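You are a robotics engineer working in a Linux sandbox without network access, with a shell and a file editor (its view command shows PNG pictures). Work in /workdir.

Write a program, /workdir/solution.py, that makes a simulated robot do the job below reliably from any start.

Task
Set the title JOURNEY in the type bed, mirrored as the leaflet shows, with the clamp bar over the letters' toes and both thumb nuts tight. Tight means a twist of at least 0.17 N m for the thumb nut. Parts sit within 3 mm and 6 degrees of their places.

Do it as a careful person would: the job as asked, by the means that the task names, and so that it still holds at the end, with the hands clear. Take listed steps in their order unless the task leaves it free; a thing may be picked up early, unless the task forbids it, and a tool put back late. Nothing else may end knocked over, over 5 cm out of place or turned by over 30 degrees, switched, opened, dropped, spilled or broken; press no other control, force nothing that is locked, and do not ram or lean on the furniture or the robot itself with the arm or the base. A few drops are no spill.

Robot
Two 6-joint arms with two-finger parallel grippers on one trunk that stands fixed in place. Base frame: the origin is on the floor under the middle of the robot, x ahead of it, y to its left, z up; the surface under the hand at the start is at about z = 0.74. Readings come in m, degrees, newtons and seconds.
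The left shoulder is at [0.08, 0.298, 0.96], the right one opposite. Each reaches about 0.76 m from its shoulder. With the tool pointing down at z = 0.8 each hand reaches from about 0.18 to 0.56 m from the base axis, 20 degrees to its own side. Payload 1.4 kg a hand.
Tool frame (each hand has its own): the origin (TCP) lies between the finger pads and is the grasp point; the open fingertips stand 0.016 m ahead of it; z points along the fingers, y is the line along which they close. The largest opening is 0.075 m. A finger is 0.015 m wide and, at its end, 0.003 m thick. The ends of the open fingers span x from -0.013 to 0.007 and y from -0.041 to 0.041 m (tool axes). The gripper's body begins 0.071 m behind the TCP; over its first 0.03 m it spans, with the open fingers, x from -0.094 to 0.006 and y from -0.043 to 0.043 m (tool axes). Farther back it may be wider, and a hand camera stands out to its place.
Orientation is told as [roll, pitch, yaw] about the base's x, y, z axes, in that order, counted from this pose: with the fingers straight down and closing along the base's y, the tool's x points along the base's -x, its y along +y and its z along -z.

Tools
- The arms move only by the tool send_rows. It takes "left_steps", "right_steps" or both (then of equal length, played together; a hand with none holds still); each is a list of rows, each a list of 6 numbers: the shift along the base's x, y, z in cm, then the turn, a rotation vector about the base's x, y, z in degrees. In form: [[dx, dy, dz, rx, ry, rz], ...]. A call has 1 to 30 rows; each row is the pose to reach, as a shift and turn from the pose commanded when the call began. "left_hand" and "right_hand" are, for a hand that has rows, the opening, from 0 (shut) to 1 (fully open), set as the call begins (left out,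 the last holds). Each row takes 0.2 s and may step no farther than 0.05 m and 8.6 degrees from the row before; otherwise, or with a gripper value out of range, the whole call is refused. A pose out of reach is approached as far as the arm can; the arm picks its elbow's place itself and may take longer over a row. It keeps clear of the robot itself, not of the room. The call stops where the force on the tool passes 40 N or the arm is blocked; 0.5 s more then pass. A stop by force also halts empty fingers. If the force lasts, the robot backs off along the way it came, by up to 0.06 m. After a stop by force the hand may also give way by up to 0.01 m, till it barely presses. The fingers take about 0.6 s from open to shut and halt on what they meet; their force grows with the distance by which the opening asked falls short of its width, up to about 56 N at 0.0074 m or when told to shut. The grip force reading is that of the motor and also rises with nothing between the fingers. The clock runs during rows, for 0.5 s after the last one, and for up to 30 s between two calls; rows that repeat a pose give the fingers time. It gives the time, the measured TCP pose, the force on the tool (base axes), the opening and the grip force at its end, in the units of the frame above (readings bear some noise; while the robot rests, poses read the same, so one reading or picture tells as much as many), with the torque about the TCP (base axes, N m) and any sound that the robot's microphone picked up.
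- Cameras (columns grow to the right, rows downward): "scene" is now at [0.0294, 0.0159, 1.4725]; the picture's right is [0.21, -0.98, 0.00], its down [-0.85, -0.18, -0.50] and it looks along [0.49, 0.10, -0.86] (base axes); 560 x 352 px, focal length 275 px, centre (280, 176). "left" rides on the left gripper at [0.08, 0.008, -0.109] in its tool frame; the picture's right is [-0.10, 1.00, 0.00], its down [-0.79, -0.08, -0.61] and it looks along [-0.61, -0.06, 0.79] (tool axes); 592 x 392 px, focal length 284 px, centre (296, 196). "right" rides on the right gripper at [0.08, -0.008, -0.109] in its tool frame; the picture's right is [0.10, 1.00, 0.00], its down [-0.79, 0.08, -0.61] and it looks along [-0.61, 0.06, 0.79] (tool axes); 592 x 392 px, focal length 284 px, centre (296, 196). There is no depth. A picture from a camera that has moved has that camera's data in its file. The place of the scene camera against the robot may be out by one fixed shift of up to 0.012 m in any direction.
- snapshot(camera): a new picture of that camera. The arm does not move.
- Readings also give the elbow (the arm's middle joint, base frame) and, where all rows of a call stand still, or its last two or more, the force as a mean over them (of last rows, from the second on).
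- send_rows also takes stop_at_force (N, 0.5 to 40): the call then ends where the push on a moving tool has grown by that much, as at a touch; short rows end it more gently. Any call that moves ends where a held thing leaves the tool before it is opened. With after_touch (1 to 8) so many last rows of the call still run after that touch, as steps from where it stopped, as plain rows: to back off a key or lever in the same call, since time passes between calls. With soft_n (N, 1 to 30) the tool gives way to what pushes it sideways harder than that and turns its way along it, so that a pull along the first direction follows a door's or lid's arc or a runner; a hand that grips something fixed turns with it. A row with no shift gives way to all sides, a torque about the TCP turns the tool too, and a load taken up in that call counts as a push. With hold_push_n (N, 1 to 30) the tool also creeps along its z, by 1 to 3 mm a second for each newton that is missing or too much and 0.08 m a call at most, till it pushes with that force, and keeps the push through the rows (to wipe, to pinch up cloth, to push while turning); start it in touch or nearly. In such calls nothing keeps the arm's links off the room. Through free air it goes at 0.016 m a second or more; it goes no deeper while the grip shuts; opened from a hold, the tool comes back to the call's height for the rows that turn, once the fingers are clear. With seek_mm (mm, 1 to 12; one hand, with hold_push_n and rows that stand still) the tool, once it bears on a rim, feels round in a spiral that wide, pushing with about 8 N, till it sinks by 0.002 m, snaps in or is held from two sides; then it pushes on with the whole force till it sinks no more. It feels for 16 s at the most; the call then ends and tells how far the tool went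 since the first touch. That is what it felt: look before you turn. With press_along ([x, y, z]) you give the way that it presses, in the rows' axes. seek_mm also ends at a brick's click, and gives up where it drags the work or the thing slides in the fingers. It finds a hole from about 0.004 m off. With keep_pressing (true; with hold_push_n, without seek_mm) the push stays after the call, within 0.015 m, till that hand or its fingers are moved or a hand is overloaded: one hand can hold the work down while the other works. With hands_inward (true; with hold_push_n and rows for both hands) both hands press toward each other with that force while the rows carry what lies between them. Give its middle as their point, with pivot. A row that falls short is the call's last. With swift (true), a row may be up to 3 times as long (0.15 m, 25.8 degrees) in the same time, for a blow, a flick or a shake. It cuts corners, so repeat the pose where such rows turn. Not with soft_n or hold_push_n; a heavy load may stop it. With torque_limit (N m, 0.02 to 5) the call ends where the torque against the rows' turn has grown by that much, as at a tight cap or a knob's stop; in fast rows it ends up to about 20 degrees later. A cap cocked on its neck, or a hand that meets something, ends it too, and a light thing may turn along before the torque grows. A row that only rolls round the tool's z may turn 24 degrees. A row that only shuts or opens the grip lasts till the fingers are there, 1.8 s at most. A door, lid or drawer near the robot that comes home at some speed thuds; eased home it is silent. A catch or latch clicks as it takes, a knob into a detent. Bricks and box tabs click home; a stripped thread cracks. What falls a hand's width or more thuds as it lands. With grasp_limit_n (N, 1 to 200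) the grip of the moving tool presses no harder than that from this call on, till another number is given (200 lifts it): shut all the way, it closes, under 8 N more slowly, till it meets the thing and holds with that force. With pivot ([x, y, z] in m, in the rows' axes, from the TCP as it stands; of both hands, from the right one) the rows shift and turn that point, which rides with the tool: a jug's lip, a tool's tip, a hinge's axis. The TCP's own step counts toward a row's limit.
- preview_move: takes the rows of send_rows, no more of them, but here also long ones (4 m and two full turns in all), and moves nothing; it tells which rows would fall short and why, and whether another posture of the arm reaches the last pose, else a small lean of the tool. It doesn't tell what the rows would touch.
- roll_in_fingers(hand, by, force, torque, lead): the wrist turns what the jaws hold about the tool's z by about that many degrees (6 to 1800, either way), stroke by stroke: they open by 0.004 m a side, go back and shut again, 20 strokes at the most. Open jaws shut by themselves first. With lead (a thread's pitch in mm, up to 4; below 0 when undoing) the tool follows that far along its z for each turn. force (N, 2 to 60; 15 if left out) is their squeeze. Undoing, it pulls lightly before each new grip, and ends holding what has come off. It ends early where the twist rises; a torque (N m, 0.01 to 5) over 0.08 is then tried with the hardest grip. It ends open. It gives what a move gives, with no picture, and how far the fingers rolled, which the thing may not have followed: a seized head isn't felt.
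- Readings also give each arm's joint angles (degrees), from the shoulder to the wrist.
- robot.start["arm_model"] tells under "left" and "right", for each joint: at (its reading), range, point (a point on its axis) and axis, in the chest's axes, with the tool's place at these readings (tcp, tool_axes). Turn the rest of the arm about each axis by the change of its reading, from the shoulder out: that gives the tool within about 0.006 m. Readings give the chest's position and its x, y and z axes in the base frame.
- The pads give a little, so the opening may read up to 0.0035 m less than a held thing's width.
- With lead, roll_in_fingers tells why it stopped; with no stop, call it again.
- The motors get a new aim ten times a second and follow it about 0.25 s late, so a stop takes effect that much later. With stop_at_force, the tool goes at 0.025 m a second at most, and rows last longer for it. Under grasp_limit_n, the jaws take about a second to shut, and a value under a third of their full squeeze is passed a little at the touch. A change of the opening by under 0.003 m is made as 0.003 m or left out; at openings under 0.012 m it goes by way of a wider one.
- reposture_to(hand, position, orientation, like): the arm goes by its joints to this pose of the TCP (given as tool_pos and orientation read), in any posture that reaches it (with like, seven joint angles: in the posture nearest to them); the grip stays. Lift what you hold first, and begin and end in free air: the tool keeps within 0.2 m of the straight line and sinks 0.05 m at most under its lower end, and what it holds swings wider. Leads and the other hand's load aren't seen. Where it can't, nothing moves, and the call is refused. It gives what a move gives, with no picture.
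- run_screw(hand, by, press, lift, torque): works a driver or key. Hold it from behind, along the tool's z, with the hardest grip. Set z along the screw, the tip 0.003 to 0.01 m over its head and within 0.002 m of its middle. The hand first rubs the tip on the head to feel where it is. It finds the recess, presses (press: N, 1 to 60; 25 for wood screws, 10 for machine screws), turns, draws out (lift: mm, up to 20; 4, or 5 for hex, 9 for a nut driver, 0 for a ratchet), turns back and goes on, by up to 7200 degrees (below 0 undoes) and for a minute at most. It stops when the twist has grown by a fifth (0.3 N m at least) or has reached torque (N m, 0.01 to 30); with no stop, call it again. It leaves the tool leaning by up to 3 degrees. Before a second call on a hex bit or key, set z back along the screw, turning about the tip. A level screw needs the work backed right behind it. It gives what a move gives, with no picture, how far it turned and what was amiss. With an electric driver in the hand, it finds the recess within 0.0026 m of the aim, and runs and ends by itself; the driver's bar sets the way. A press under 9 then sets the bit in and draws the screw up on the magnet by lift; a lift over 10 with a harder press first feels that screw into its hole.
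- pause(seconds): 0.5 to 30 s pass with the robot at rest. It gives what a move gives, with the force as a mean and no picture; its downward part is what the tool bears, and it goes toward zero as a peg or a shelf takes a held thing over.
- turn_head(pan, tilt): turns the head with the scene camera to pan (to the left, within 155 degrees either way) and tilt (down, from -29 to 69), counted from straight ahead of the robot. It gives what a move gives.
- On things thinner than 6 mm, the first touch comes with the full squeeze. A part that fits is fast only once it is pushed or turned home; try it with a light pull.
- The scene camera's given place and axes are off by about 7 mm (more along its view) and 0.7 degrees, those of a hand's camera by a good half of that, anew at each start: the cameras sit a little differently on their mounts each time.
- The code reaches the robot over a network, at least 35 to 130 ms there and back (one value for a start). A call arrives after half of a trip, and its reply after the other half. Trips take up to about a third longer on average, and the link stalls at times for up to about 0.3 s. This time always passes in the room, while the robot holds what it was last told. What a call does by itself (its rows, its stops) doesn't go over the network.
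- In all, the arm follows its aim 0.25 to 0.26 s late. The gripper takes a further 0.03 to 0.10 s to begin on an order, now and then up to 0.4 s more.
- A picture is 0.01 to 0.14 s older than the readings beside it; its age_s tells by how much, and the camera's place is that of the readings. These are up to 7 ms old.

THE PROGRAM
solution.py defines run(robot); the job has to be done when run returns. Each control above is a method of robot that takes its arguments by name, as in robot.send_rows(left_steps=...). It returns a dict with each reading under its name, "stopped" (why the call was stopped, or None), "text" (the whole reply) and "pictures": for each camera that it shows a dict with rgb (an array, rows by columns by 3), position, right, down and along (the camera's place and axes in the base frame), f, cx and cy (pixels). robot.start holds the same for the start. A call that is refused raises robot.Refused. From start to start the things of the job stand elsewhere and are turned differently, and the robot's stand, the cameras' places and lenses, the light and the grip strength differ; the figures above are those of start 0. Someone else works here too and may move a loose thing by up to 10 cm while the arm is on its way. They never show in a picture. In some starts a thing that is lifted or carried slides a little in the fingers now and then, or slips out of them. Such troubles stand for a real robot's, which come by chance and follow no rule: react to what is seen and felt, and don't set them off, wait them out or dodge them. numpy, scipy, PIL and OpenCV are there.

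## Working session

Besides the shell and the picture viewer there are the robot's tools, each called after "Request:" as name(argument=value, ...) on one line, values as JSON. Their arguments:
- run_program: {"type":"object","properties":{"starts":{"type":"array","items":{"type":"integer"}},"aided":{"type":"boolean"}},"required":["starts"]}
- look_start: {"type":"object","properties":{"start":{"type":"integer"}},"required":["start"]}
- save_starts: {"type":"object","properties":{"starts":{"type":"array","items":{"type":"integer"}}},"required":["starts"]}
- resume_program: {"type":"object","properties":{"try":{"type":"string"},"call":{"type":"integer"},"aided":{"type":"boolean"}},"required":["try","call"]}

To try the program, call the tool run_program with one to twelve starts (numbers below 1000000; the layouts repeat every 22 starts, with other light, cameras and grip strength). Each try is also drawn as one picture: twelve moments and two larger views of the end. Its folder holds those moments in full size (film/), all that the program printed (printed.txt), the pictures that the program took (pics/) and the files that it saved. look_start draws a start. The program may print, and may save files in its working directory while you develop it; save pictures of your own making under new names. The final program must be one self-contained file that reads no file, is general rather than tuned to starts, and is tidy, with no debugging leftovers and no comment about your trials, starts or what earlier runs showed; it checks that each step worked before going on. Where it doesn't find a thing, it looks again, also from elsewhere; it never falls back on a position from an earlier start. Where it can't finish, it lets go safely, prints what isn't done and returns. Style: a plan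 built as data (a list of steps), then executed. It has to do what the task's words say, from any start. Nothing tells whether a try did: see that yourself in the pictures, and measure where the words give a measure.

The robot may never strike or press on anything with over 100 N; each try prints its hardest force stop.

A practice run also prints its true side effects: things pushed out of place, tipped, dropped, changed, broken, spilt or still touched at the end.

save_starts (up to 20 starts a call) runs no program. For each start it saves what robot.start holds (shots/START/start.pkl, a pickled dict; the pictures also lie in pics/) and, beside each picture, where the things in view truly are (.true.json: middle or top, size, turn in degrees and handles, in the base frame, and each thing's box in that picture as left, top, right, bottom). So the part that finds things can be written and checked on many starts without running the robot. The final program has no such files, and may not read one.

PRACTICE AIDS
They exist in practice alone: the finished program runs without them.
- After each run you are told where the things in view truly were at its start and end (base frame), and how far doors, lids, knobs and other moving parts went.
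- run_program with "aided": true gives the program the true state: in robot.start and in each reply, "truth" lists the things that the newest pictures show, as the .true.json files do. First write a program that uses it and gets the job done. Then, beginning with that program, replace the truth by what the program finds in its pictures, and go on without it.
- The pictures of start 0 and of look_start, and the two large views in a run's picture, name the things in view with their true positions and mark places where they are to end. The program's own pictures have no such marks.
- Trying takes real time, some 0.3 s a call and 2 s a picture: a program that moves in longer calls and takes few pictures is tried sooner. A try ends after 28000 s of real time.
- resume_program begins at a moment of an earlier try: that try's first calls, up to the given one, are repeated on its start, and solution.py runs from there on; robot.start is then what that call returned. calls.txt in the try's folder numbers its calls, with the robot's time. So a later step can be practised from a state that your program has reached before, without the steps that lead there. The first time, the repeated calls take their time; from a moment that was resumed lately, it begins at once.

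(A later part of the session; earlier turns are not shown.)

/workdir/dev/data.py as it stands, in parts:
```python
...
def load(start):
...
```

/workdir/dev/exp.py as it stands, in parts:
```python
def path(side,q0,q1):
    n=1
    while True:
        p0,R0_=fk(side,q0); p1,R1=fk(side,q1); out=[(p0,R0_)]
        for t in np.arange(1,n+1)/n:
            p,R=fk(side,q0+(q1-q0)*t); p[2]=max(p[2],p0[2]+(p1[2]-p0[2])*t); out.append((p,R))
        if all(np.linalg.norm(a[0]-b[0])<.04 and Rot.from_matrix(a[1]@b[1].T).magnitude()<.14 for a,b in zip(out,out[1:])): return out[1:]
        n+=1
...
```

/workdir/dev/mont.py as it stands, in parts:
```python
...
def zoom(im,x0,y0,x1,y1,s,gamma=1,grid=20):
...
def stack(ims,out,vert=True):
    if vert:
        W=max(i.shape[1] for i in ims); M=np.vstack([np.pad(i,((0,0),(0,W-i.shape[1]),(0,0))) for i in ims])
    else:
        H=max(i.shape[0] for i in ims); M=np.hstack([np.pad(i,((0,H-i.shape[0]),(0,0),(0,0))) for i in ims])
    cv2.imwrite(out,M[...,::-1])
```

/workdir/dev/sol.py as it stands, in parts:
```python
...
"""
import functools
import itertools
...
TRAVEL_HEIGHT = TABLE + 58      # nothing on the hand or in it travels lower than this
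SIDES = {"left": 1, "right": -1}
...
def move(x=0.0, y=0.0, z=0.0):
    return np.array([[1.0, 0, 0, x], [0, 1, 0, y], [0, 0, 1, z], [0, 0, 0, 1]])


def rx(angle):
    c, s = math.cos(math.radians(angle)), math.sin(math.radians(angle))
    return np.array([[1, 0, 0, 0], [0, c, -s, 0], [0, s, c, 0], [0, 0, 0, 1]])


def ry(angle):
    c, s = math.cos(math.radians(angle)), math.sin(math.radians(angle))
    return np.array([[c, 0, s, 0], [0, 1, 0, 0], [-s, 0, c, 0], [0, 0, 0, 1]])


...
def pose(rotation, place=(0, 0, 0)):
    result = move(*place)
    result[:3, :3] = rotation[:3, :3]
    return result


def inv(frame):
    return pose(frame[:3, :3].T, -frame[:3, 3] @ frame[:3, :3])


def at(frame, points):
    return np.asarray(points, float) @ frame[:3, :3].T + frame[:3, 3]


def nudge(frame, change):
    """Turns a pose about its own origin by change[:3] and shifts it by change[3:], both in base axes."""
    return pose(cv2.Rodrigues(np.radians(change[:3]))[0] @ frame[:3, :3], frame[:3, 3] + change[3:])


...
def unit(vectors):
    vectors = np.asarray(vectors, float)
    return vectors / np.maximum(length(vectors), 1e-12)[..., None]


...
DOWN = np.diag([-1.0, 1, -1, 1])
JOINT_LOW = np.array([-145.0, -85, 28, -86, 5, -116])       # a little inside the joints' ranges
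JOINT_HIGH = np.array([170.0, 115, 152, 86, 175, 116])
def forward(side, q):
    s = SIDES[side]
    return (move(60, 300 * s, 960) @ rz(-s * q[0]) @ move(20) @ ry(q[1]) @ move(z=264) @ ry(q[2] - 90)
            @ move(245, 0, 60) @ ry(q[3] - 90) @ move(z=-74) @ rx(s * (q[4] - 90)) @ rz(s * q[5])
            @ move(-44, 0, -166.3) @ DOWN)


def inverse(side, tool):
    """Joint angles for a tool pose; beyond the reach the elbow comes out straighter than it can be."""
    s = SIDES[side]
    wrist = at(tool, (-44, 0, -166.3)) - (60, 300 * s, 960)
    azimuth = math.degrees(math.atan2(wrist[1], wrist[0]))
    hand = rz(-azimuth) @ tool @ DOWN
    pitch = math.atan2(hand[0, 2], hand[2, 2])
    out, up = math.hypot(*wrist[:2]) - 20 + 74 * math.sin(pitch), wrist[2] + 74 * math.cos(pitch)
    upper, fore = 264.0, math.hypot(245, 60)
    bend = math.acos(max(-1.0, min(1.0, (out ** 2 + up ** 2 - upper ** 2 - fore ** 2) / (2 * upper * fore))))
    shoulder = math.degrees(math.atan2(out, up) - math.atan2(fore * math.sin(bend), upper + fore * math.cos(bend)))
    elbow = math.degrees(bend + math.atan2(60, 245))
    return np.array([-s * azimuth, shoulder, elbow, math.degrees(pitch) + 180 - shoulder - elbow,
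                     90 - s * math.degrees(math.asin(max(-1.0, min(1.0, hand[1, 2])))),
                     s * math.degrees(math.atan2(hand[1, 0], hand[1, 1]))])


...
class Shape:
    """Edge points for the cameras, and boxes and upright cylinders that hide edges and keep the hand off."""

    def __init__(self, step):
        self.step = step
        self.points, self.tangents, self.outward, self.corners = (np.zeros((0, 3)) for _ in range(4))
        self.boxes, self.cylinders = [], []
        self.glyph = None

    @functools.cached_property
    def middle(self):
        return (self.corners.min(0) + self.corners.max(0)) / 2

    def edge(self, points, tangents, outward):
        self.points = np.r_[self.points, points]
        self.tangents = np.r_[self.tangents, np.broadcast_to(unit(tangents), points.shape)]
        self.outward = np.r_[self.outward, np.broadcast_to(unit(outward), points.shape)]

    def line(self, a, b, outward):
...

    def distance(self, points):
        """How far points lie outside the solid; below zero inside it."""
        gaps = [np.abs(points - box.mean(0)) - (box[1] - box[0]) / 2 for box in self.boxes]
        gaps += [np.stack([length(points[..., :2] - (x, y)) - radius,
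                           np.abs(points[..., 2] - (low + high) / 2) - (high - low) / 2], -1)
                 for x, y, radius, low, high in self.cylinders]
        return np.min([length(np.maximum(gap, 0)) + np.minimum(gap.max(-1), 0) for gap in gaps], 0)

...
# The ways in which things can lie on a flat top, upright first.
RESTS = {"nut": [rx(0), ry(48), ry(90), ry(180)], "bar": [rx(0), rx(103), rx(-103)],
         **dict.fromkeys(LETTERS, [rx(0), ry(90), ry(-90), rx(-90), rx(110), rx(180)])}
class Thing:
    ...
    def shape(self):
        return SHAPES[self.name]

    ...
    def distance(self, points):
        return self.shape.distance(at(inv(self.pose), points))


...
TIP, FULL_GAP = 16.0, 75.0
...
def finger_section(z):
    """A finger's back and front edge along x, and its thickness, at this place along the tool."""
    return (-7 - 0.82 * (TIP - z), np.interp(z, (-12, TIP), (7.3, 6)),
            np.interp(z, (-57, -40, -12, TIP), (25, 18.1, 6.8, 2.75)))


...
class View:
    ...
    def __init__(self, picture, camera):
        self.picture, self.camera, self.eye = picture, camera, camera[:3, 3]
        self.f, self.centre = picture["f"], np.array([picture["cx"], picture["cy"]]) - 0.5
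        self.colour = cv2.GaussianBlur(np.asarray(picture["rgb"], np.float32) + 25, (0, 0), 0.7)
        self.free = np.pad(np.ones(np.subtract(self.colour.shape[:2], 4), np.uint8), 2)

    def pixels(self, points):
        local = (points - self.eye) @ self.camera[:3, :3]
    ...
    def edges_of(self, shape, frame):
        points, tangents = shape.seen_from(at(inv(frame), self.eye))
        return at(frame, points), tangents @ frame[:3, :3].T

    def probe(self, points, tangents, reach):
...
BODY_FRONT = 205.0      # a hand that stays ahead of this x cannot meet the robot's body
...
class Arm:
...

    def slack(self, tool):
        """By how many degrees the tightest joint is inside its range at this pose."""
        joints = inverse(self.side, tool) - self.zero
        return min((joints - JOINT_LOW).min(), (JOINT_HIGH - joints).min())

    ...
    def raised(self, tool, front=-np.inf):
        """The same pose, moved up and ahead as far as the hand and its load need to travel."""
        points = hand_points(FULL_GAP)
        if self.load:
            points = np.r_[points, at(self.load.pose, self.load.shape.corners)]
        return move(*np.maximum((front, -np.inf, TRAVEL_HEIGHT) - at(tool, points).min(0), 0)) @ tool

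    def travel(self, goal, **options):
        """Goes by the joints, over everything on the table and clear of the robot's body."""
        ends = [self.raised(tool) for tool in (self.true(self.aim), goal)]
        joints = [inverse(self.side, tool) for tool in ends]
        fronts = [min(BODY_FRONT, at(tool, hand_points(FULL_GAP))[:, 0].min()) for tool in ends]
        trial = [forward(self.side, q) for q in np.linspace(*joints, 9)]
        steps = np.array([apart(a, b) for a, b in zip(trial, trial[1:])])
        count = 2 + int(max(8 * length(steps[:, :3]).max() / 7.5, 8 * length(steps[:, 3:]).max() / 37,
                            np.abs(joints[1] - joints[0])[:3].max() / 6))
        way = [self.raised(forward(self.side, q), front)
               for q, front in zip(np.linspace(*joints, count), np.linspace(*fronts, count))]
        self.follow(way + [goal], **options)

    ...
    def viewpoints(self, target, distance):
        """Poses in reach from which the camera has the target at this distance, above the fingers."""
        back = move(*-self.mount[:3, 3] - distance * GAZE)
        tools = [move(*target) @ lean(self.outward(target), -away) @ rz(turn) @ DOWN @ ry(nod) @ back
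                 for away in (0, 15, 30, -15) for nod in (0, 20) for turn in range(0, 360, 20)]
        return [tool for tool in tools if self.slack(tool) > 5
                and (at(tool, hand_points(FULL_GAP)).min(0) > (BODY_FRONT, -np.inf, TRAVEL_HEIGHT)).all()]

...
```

View /tmp/a.png

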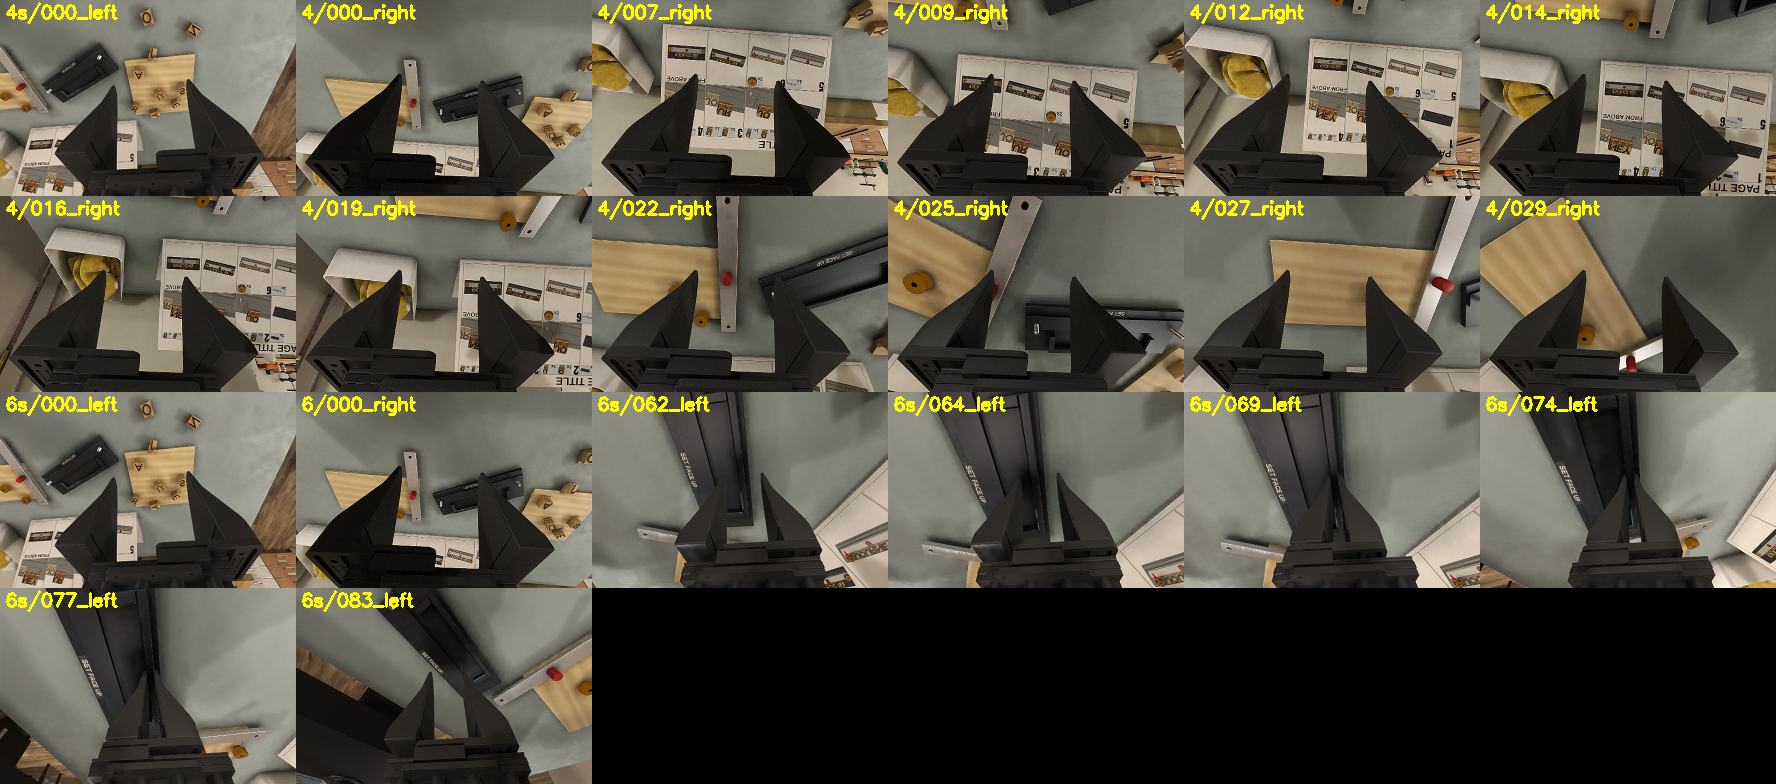

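```bash
cd /workdir && cat > /tmp/v.py <<'E'
import sys,glob; sys.path.insert(0,'/workdir/dev')
from mont import *
a=cv2.imread('runs/004_start0/pics/007_right.png')[...,::-1]
b=cv2.imread('runs/004_start0/pics/016_right.png')[...,::-1]
c=cv2.imread('runs/004_start0/pics/009_right.png')[...,::-1]
stack([zoom(a,130,50,480,320,4,1,0)[::-1,::-1],zoom(c,130,130,340,200,7,1,0)[::-1,::-1]],'/tmp/a.png')
E
python3 /tmp/v.py
```

```text
(no output)
```

View /tmp/a.png

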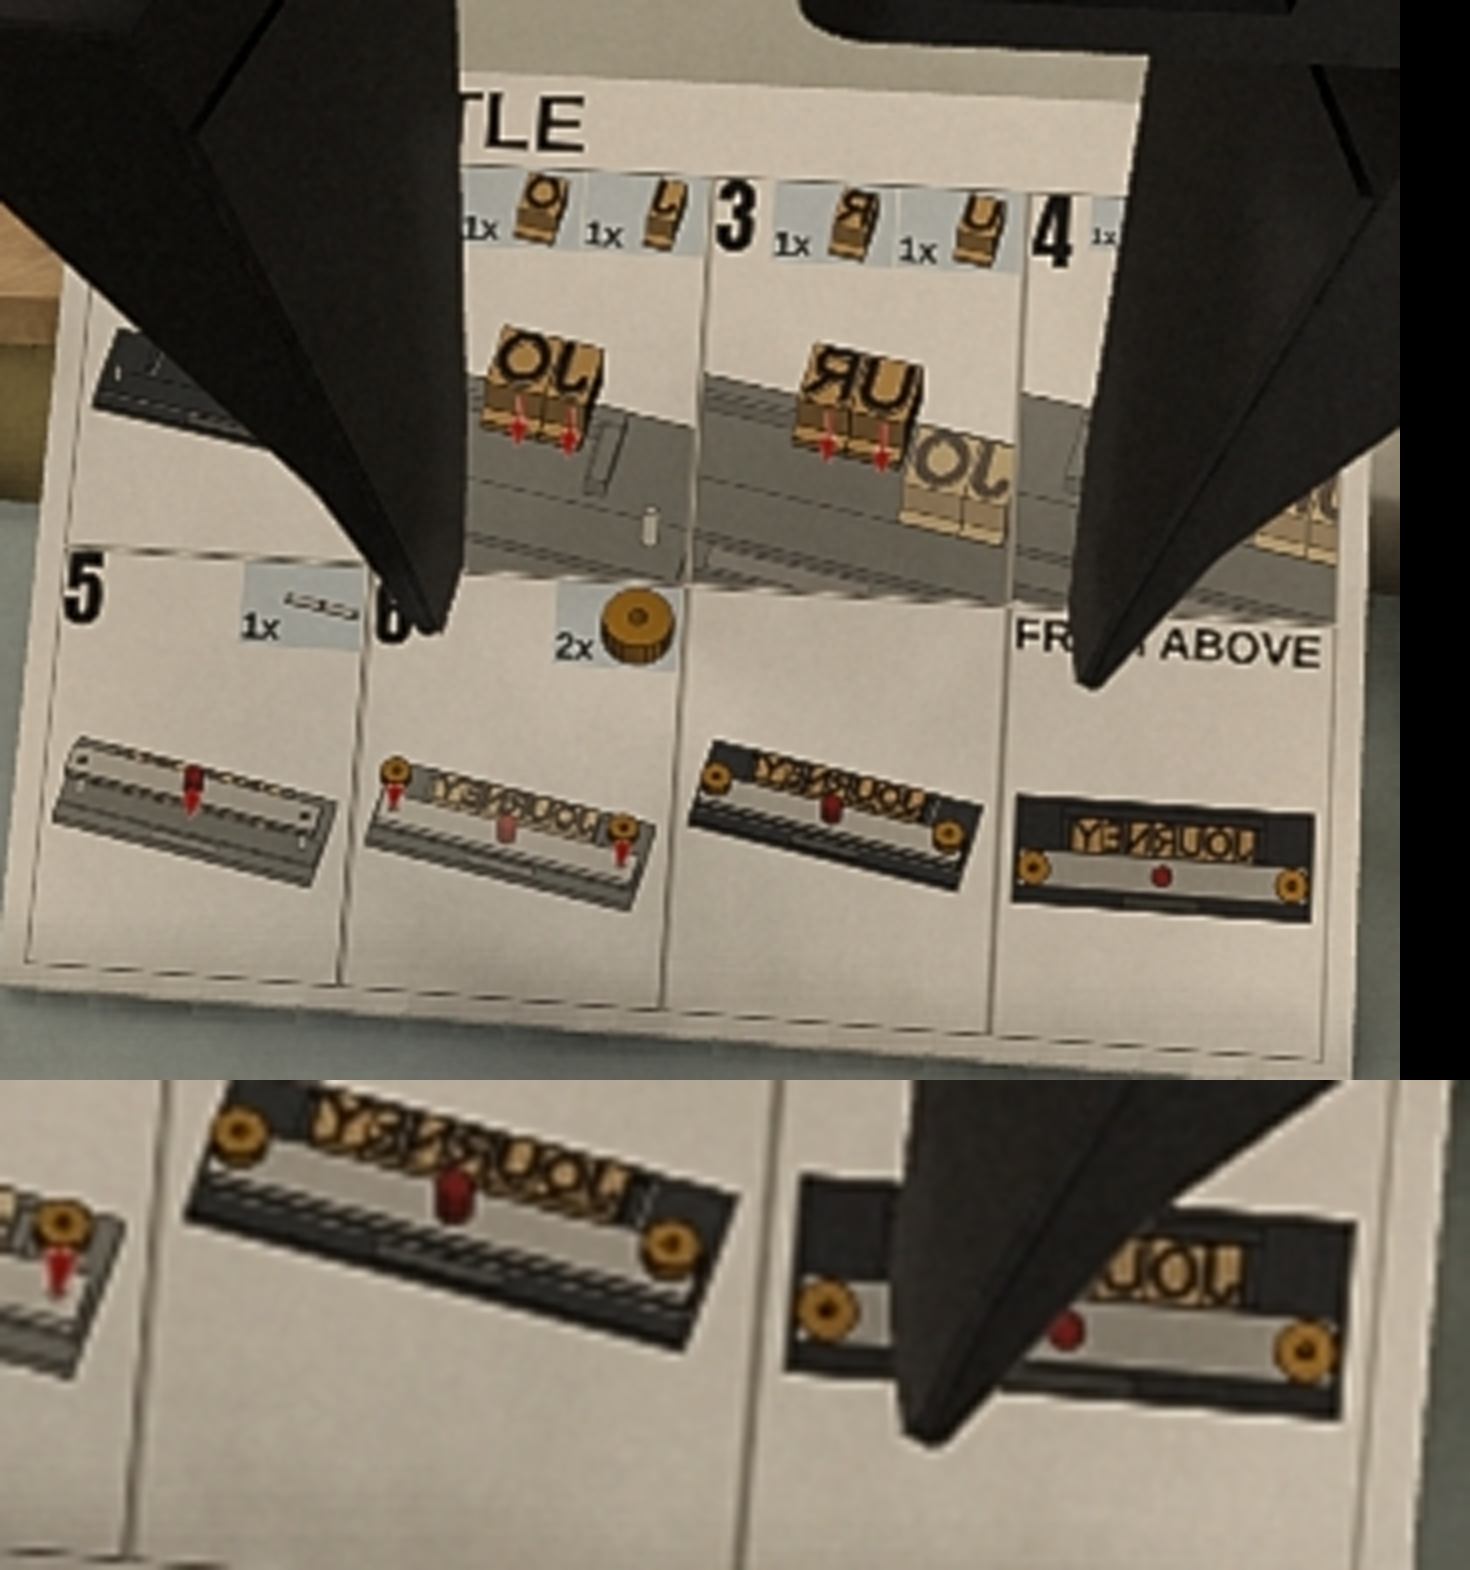

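```bash
cd /workdir && cp -r src /tmp/src_before && python3 - <<'E'
import re
def sub(path, old, new, count=1):
    s=open(path).read(); assert old in s,(path,old); open(path,'w').write(s.replace(old,new,count))
g='src/a_geometry.py'
s=open(g).read()
s=s[:s.index('def inverse(')]+'''def inverse(side, tools):
    """Joint angles for one tool pose or many; beyond the reach the elbow comes out straighter than it can be."""
    s = SIDES[side]
    x, y, z = np.moveaxis(tools[..., :3, :] @ (-44, 0, -166.3, 1) - (60, 300 * s, 960), -1, 0)
    azimuth = np.arctan2(y, x)
    hand = np.moveaxis(tools @ DOWN, (-2, -1), (0, 1))
    ahead = np.cos(azimuth) * hand[0] + np.sin(azimuth) * hand[1]
    across = np.cos(azimuth) * hand[1] - np.sin(azimuth) * hand[0]
    pitch = np.arctan2(ahead[2], hand[2, 2])
    out, up = np.hypot(x, y) - 20 + 74 * np.sin(pitch), z + 74 * np.cos(pitch)
    upper, fore = 264.0, math.hypot(245, 60)
    bend = np.arccos(np.clip((out ** 2 + up ** 2 - upper ** 2 - fore ** 2) / (2 * upper * fore), -1, 1))
    shoulder = np.arctan2(out, up) - np.arctan2(fore * np.sin(bend), upper + fore * np.cos(bend))
    elbow = bend + math.atan2(60, 245)
    return np.degrees(np.stack([-s * azimuth, shoulder, elbow, pitch + np.pi - shoulder - elbow,
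                                np.pi / 2 - s * np.arcsin(np.clip(across[2], -1, 1)),
                                s * np.arctan2(across[0], across[1])], -1))

'''
open(g,'w').write(s)
sub(g,'''def nudge(frame''','''def at_each(frames, points):
    return points @ frames[..., :3, :3].swapaxes(-1, -2) + frames[..., None, :3, 3]


def nudge(frame''')
b='src/b_shapes.py'
s=open(b).read()
s=s[:s.index('@functools.cache\ndef hand_points')]+'''def shut_hand():
    """Points all over the shut fingers, the gripper's body, the wrist and the camera, and the side they open to."""
    points = []
    for z in (16, 13, 10, 7, 4, 0, -6, -14, -24, -36, -50):
        back, front, thick = finger_section(z)
        points += [(x, k * y, z, k) for k in (-1, 1) for y in (0, thick)
                   for x in np.linspace(back, front, 4 if z == TIP or z < 4 else 2)]
    points += [(x, y, -52, np.sign(y) * (abs(y) > 20)) for x in (-96, -72, -48, -20, 7) for y in (-27, -18, 0, 18, 27)]
    points += [(x, y, z, 0) for x, z in ((-96, -100), (-85, -170), (-5, -170)) for y in (-45, 0, 45)]
    points += [(x, y, z, 0) for x, z in ((97, -96), (111, -114), (80, -140)) for y in (-29, -10, 10, 29)]
    return np.array(points, float)[:, :3], np.outer(np.array(points)[:, 3], (0, 0.5, 0))


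HAND, HAND_OPENING = shut_hand()


def hand_points(tools, gaps=FULL_GAP):
    return at_each(tools, HAND + np.asarray(gaps)[..., None, None] * HAND_OPENING)

'''
open(b,'w').write(s)
sub(b,'RESTS = {"nut": [rx(0), ry(48), ry(90), ry(180)]','RESTS = {"nut": [rx(0), ry(90), ry(48), ry(180)]')
sub(b,'''    def distance(self, points):
        return self.shape.distance(at(inv(self.pose), points))
''','''    def distance(self, points):
        return self.shape.distance(at(inv(self.pose), points))

    def hides(self, points, eye):
        return self.shape.hides(at(inv(self.pose), points + 2 * unit(eye - points)), at(inv(self.pose), eye))
''')
v='src/c_vision.py'
sub(v,'import','import') if 0 else None
sub(v,'''        self.free = np.pad(np.ones(np.subtract(self.colour.shape[:2], 4), np.uint8), 2)
''','''        self.free = np.pad(np.ones(np.subtract(self.colour.shape[:2], 4), np.uint8), 2)
        self.screens = []
''')
sub(v,'''    @functools.cached_property
    def warmth''','''    def behind(self, things):
        """The same view, in which models lose the edges that these things hide."""
        other = copy.copy(self)
        other.screens, other.edge_maps = things, self.edge_maps
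        return other

    @functools.cached_property
    def warmth''')
sub(v,'''        return at(frame, points), tangents @ frame[:3, :3].T
''','''        points, tangents = at(frame, points), tangents @ frame[:3, :3].T
        shown = ~np.any([thing.hides(points, self.eye) for thing in self.screens], 0)
        return (points[shown], tangents[shown]) if self.screens and shown.any() else (points, tangents)
''')
sub(g,'import functools','import copy\nimport functools')
d='src/d_arm.py'
sub(d,'''    def slack(self, tool):
        """By how many degrees the tightest joint is inside its range at this pose."""
        joints = inverse(self.side, tool) - self.zero
        return min((joints - JOINT_LOW).min(), (JOINT_HIGH - joints).min())''','''    def slack(self, tools):
        """By how many degrees the tightest joint is inside its range at these poses."""
        joints = inverse(self.side, tools) - self.zero
        return np.minimum(joints - JOINT_LOW, JOINT_HIGH - joints).min(-1)''')
sub(d,'''        points = hand_points(FULL_GAP)
        if self.load:
            points = np.r_[points, at(self.load.pose, self.load.shape.corners)]
        return move(*np.maximum((front, -np.inf, TRAVEL_HEIGHT) - at(tool, points).min(0), 0)) @ tool''','''        points = hand_points(tool)
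        if self.load:
            points = np.r_[points, at(tool @ self.load.pose, self.load.shape.corners)]
        return move(*np.maximum((front, -np.inf, TRAVEL_HEIGHT) - points.min(0), 0)) @ tool''')
sub(d,'at(tool, hand_points(FULL_GAP))[:, 0].min()','hand_points(tool)[:, 0].min()')
sub(d,'''        return [tool for tool in tools if self.slack(tool) > 5
                and (at(tool, hand_points(FULL_GAP)).min(0) > (BODY_FRONT, -np.inf, TRAVEL_HEIGHT)).all()]''','''        tools = np.array(tools)
        clear = (hand_points(tools).min(1) > (BODY_FRONT, -np.inf, TRAVEL_HEIGHT)).all(1)
        return tools[clear & (self.slack(tools) > 5)]''')
E
./build.sh; cd dev; python3 -c "
from sol import *
q=np.array([20,30,80,50,80,30.])
for s in SIDES: print(inverse(s,forward(s,q)), inverse(s,np.array([forward(s,q)]*2))[1])
print(HAND.shape)
import timeit; T=forward('left',q); print(timeit.timeit(lambda:inverse('left',T),number=1000))
"; cat /tmp/k2.py; sed -n 1,80p /workdir/runs/006_start0/printed.txt | cut -c1-200 | tail -30
```

```text
[20. 30. 80. 50. 80. 30.] [20. 30. 80. 50. 80. 30.]
[20. 30. 80. 50. 80. 30.] [20. 30. 80. 50. 80. 30.]
(190, 3)
0.03774158699980035
import sys; sys.path.insert(0,'/workdir/dev')
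from data import *
D=pickle.load(open('/tmp/cal.pkl','rb'))
def chain(side,q):
    s=SIDES[side]; T=move(60,300*s,960); J=[]
    for pre,ax,ang in ((move(),(0,0,-s),q[0]),(move(20),(0,1,0),q[1]),(move(z=264),(0,1,0),q[2]-90),(move(245,0,60),(0,1,0),q[3]-90),(move(z=-74),(s,0,0),q[4]-90),(move(),(0,0,s),q[5])):
        T=T@pre; J.append((T[:3,3].copy(),T[:3,:3]@np.array(ax,float))); T=T@pose(cv2.Rodrigues(np.radians(ang)*np.array(ax,float))[0])
    return J,T@move(-44,0,-166.3)@DOWN
# linearised: residual (6, at the bed) = r0 + A x
def build(d):
    rows=[]
    for o in d['O']:
        J,tool=chain(o['side'],o['q']); yield o,J,tool
def solve(use,floor=(0.25,1),verbose=True,nlocal=()):
    # iterate per-run nonlinear zeros, global linear terms
    G=np.zeros(len(use)); loc=[np.zeros(3+24+2) for d in D]
    for it in range(4):
        Hs=np.eye(len(use))*1e-2; gs=-1e-2*G; back=[]; R=[]; RAW=[]
        for d,x in zip(D,loc):
            A=[];B=[];r=[]
            bed=move(*x[:2])@d['bed']@rz(x[2])
            for o in d['O']:
                k=0 if o['side']=='left' else 1; J,tool=chain(o['side'],o['q']); g=dict(zip(use,G))
                com=at(tool,(-20,0,-110)); down=np.array([0,0,-1.])
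                tq=lambda i,p: np.cross(p-J[i][0],down)@J[i][1]/100
                regs={'t2e':(1,tq(1,J[2][0])),'t2w':(1,tq(1,J[3][0])),'t2h':(1,tq(1,com)),'t3w':(2,tq(2,J[3][0])),'t3h':(2,tq(2,com)),'t4':(3,tq(3,com)),'t5':(4,tq(4,com)),'t6':(5,tq(5,at(tool,(60,0,-110)))),
                  'z2':(1,1),'z3':(2,1),'z4':(3,1),'s5':(4,(o['q'][4]-90)/57),'s6':(5,o['q'][5]/57),'s1':(0,o['q'][0]/57),'s4':(3,(o['q'][3]-50)/57),'s3':(2,(o['q'][2]-90)/57),'s2':(1,(o['q'][1]-40)/57),'b5':(4,np.tanh(20*tq(4,com))),'b4':(3,np.tanh(20*tq(3,com))),'b6':(5,np.tanh(20*tq(5,at(tool,(60,0,-110)))))}
                q=o['q']+x[3+12*k:9+12*k]
                for n in use:
                    if n in regs: q[regs[n][0]]+=g[n]*regs[n][1]
                J,tool=chain(o['side'],q)
                cam=tool@d['mount'][o['side']]; sg=SIDES[o['side']]
                mm=x[9+12*k:15+12*k]+np.array([g.get('mrx',0),g.get('mry',0)*sg,g.get('mrz',0)*sg,g.get('mx',0)*sg,g.get('my',0),g.get('mz',0)])
                piv=cam@move(z=150); cam=piv@nudge(move(),mm)@move(z=-150)
                seen=o['seen'].copy(); seen[:3,3]*=1+g.get('scale',0)/100
                P=cam@seen
                if P[:3,0]@bed[:3,0]<0: print('flip',d['s']); continue
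                res=apart(P,bed); c=P[:3,3]
                lever=np.eye(6); lever[3:,:3]=np.radians(np.cross(np.eye(3),c-cam[:3,3])).T
                W=np.linalg.inv(np.linalg.cholesky(np.linalg.inv(o['info'])+lever@np.linalg.inv(belief(*floor))@lever.T))
                tw=lambda p,a: np.r_[a,np.radians(np.cross(a,c-p))]
                Jq=np.array([tw(p,a) for p,a in J]).T
                Jm=np.array([tw(piv[:3,3],cam[:3,i]) for i in range(3)]+[np.r_[0,0,0,cam[:3,i]] for i in range(3)]).T
                a=np.zeros((6,29)); a[3,0]=a[4,1]=a[2,2]=-1; a[:,3+12*k:9+12*k]=Jq; a[:,9+12*k:15+12*k]=Jm
                cols={'mrx':Jm[:,0],'mry':Jm[:,1]*sg,'mrz':Jm[:,2]*sg,'mx':Jm[:,3]*sg,'my':Jm[:,4],'mz':Jm[:,5],'scale':np.r_[0,0,0,(c-cam[:3,3])/100]}
                b=np.array([Jq[:,regs[n][0]]*regs[n][1] if n in regs else cols[n] for n in use]).T.reshape(6,len(use))
                w=W@res; rw=1/np.sqrt(1+(w/2.5)**2) if it else np.ones(6)
                A.append(rw[:,None]*W@a);B.append(rw[:,None]*W@b);r.append(rw*w); R.append(length(w)); RAW.append(res); o['res']=res
            A,B,r=np.vstack(A),np.vstack(B),np.concatenate(r)
            ms=np.array(nlocal if len(nlocal) else [1e-3]*6)
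            pr=np.r_[.5,.5,.3,ZERO_SPREAD,ms,ZERO_SPREAD,ms,1,1]**-2.
            Hl=A.T@A+np.diag(pr); gl=-A.T@r-pr*x; K=np.linalg.solve(Hl,np.c_[gl,A.T@B])
            Hs+=B.T@B-B.T@A@K[:,1:]; gs+=-B.T@r-B.T@A@K[:,0]; back.append(K)
        dG=np.linalg.solve(Hs,gs) if len(use) else G; G=G+dG
        loc=[x+K[:,0]-K[:,1:]@dG for x,K in zip(loc,back)]
    RAW=np.array(RAW); sd=np.sqrt(np.diag(np.linalg.inv(Hs))) if len(use) else []
    print('misfit med %.2f p90 %.2f'%(np.median(R),np.percentile(R,90)),'rms',RAW.std(0).round(2),'mad',(1.48*np.median(abs(RAW),0)).round(2),{n:(round(float(v),2),round(float(s),2)) for n,v,s in zip(use,G,sd)})
    Z=np.array(loc); Z=np.r_[Z[:,3:15],Z[:,15:27]]; print('    zero mean',Z.mean(0).round(2),'sd',Z.std(0).round(2))
if __name__=='__main__':
  solve([])
  solve([],nlocal=(.4,.4,.4,.3,.3,1))
  solve(['mrx','mry','mrz','mx','my','mz','scale'],nlocal=(.4,.4,.4,.3,.3,1))
  solve(['mz','scale','t2h','t3h','t4','t5','t6'],nlocal=(.4,.4,.4,.3,.3,1))
  solve(['mz','scale','b4','b5','b6','s1','s2','s3','s4','s5','s6'],nlocal=(.4,.4,.4,.3,.3,1))
2 0 [-0.1  0.2 -0.8] [ 0.08 -0.11 -0.    0.01  0.17  0.08]
wall 42.255248069763184
left cmd [0.463  0.0635 0.8   ] [  0.   0. -65.] got [0.4639, 0.0624, 0.8009] [0.1, -0.4, -65.0] None [0.2, -1.2, 0.5] 0.0381 53.0
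left cmd [0.463  0.0635 0.755 ] [  0.   0. -65.] got [0.4636, 0.0625, 0.7699] [0.0, -0.2, -64.9] stopped in row 12 (left hand): the force on the tool changed by as much as was asked; the commanded pos
time_s: 55.9
left_tool_pos: [0.4636, 0.0625, 0.7699]
left_orientation: [0.0, -0.2, -64.9]
left_contact_force: [-0.2, 0.6, -0.2]
left_mean force: [1.07, -1.34, 6.82]
left_torque: [0.04, 0.05, -0.02]
left_finger_gap: 0.0381
left_gripper_force: 0.0
left_joint angles: [33.3, 65.1, 0.0, 52.6, 62.1, 89.9, -31.7]
left_elbow: [0.277, 0.158, 1.071]
right_tool_pos: [0.3, -0.3512, 0.9509]
right_orientation: [-0.5, 0.0, 0.0]
right_contact_force: [0.9, 0.5, 0.2]
right_mean force: [-0.19, -0.12, -0.7]
right_torque: [0.0, -0.01, -0.02]
right_finger_gap: 0.075
right_gripper_force: 0.0
right_joint angles: [-10.0, 3.9, 0.0, 107.2, 68.8, 90.5, -9.9]
right_elbow: [0.0979, -0.307, 1.2231]
left joints allow a turn about the tool's z of: [80.0, -150.0]
chest position: [-0.0002, 0.0002, 0.96]
chest axes: [[1.0, 0.0, 0.0], [0.0, 1.0, 0.0], [0.0, 0.0, 1.0]]
head pan, tilt: [11.9, 59.8]
stopped in row 12 (left hand): the force on the tool changed by as much as was asked; the commanded pose now lies on the row's line, as far along as the tool got
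time_s: 56.9
left_tool_pos: [0.4636, 0.0625, 0.7698]
```

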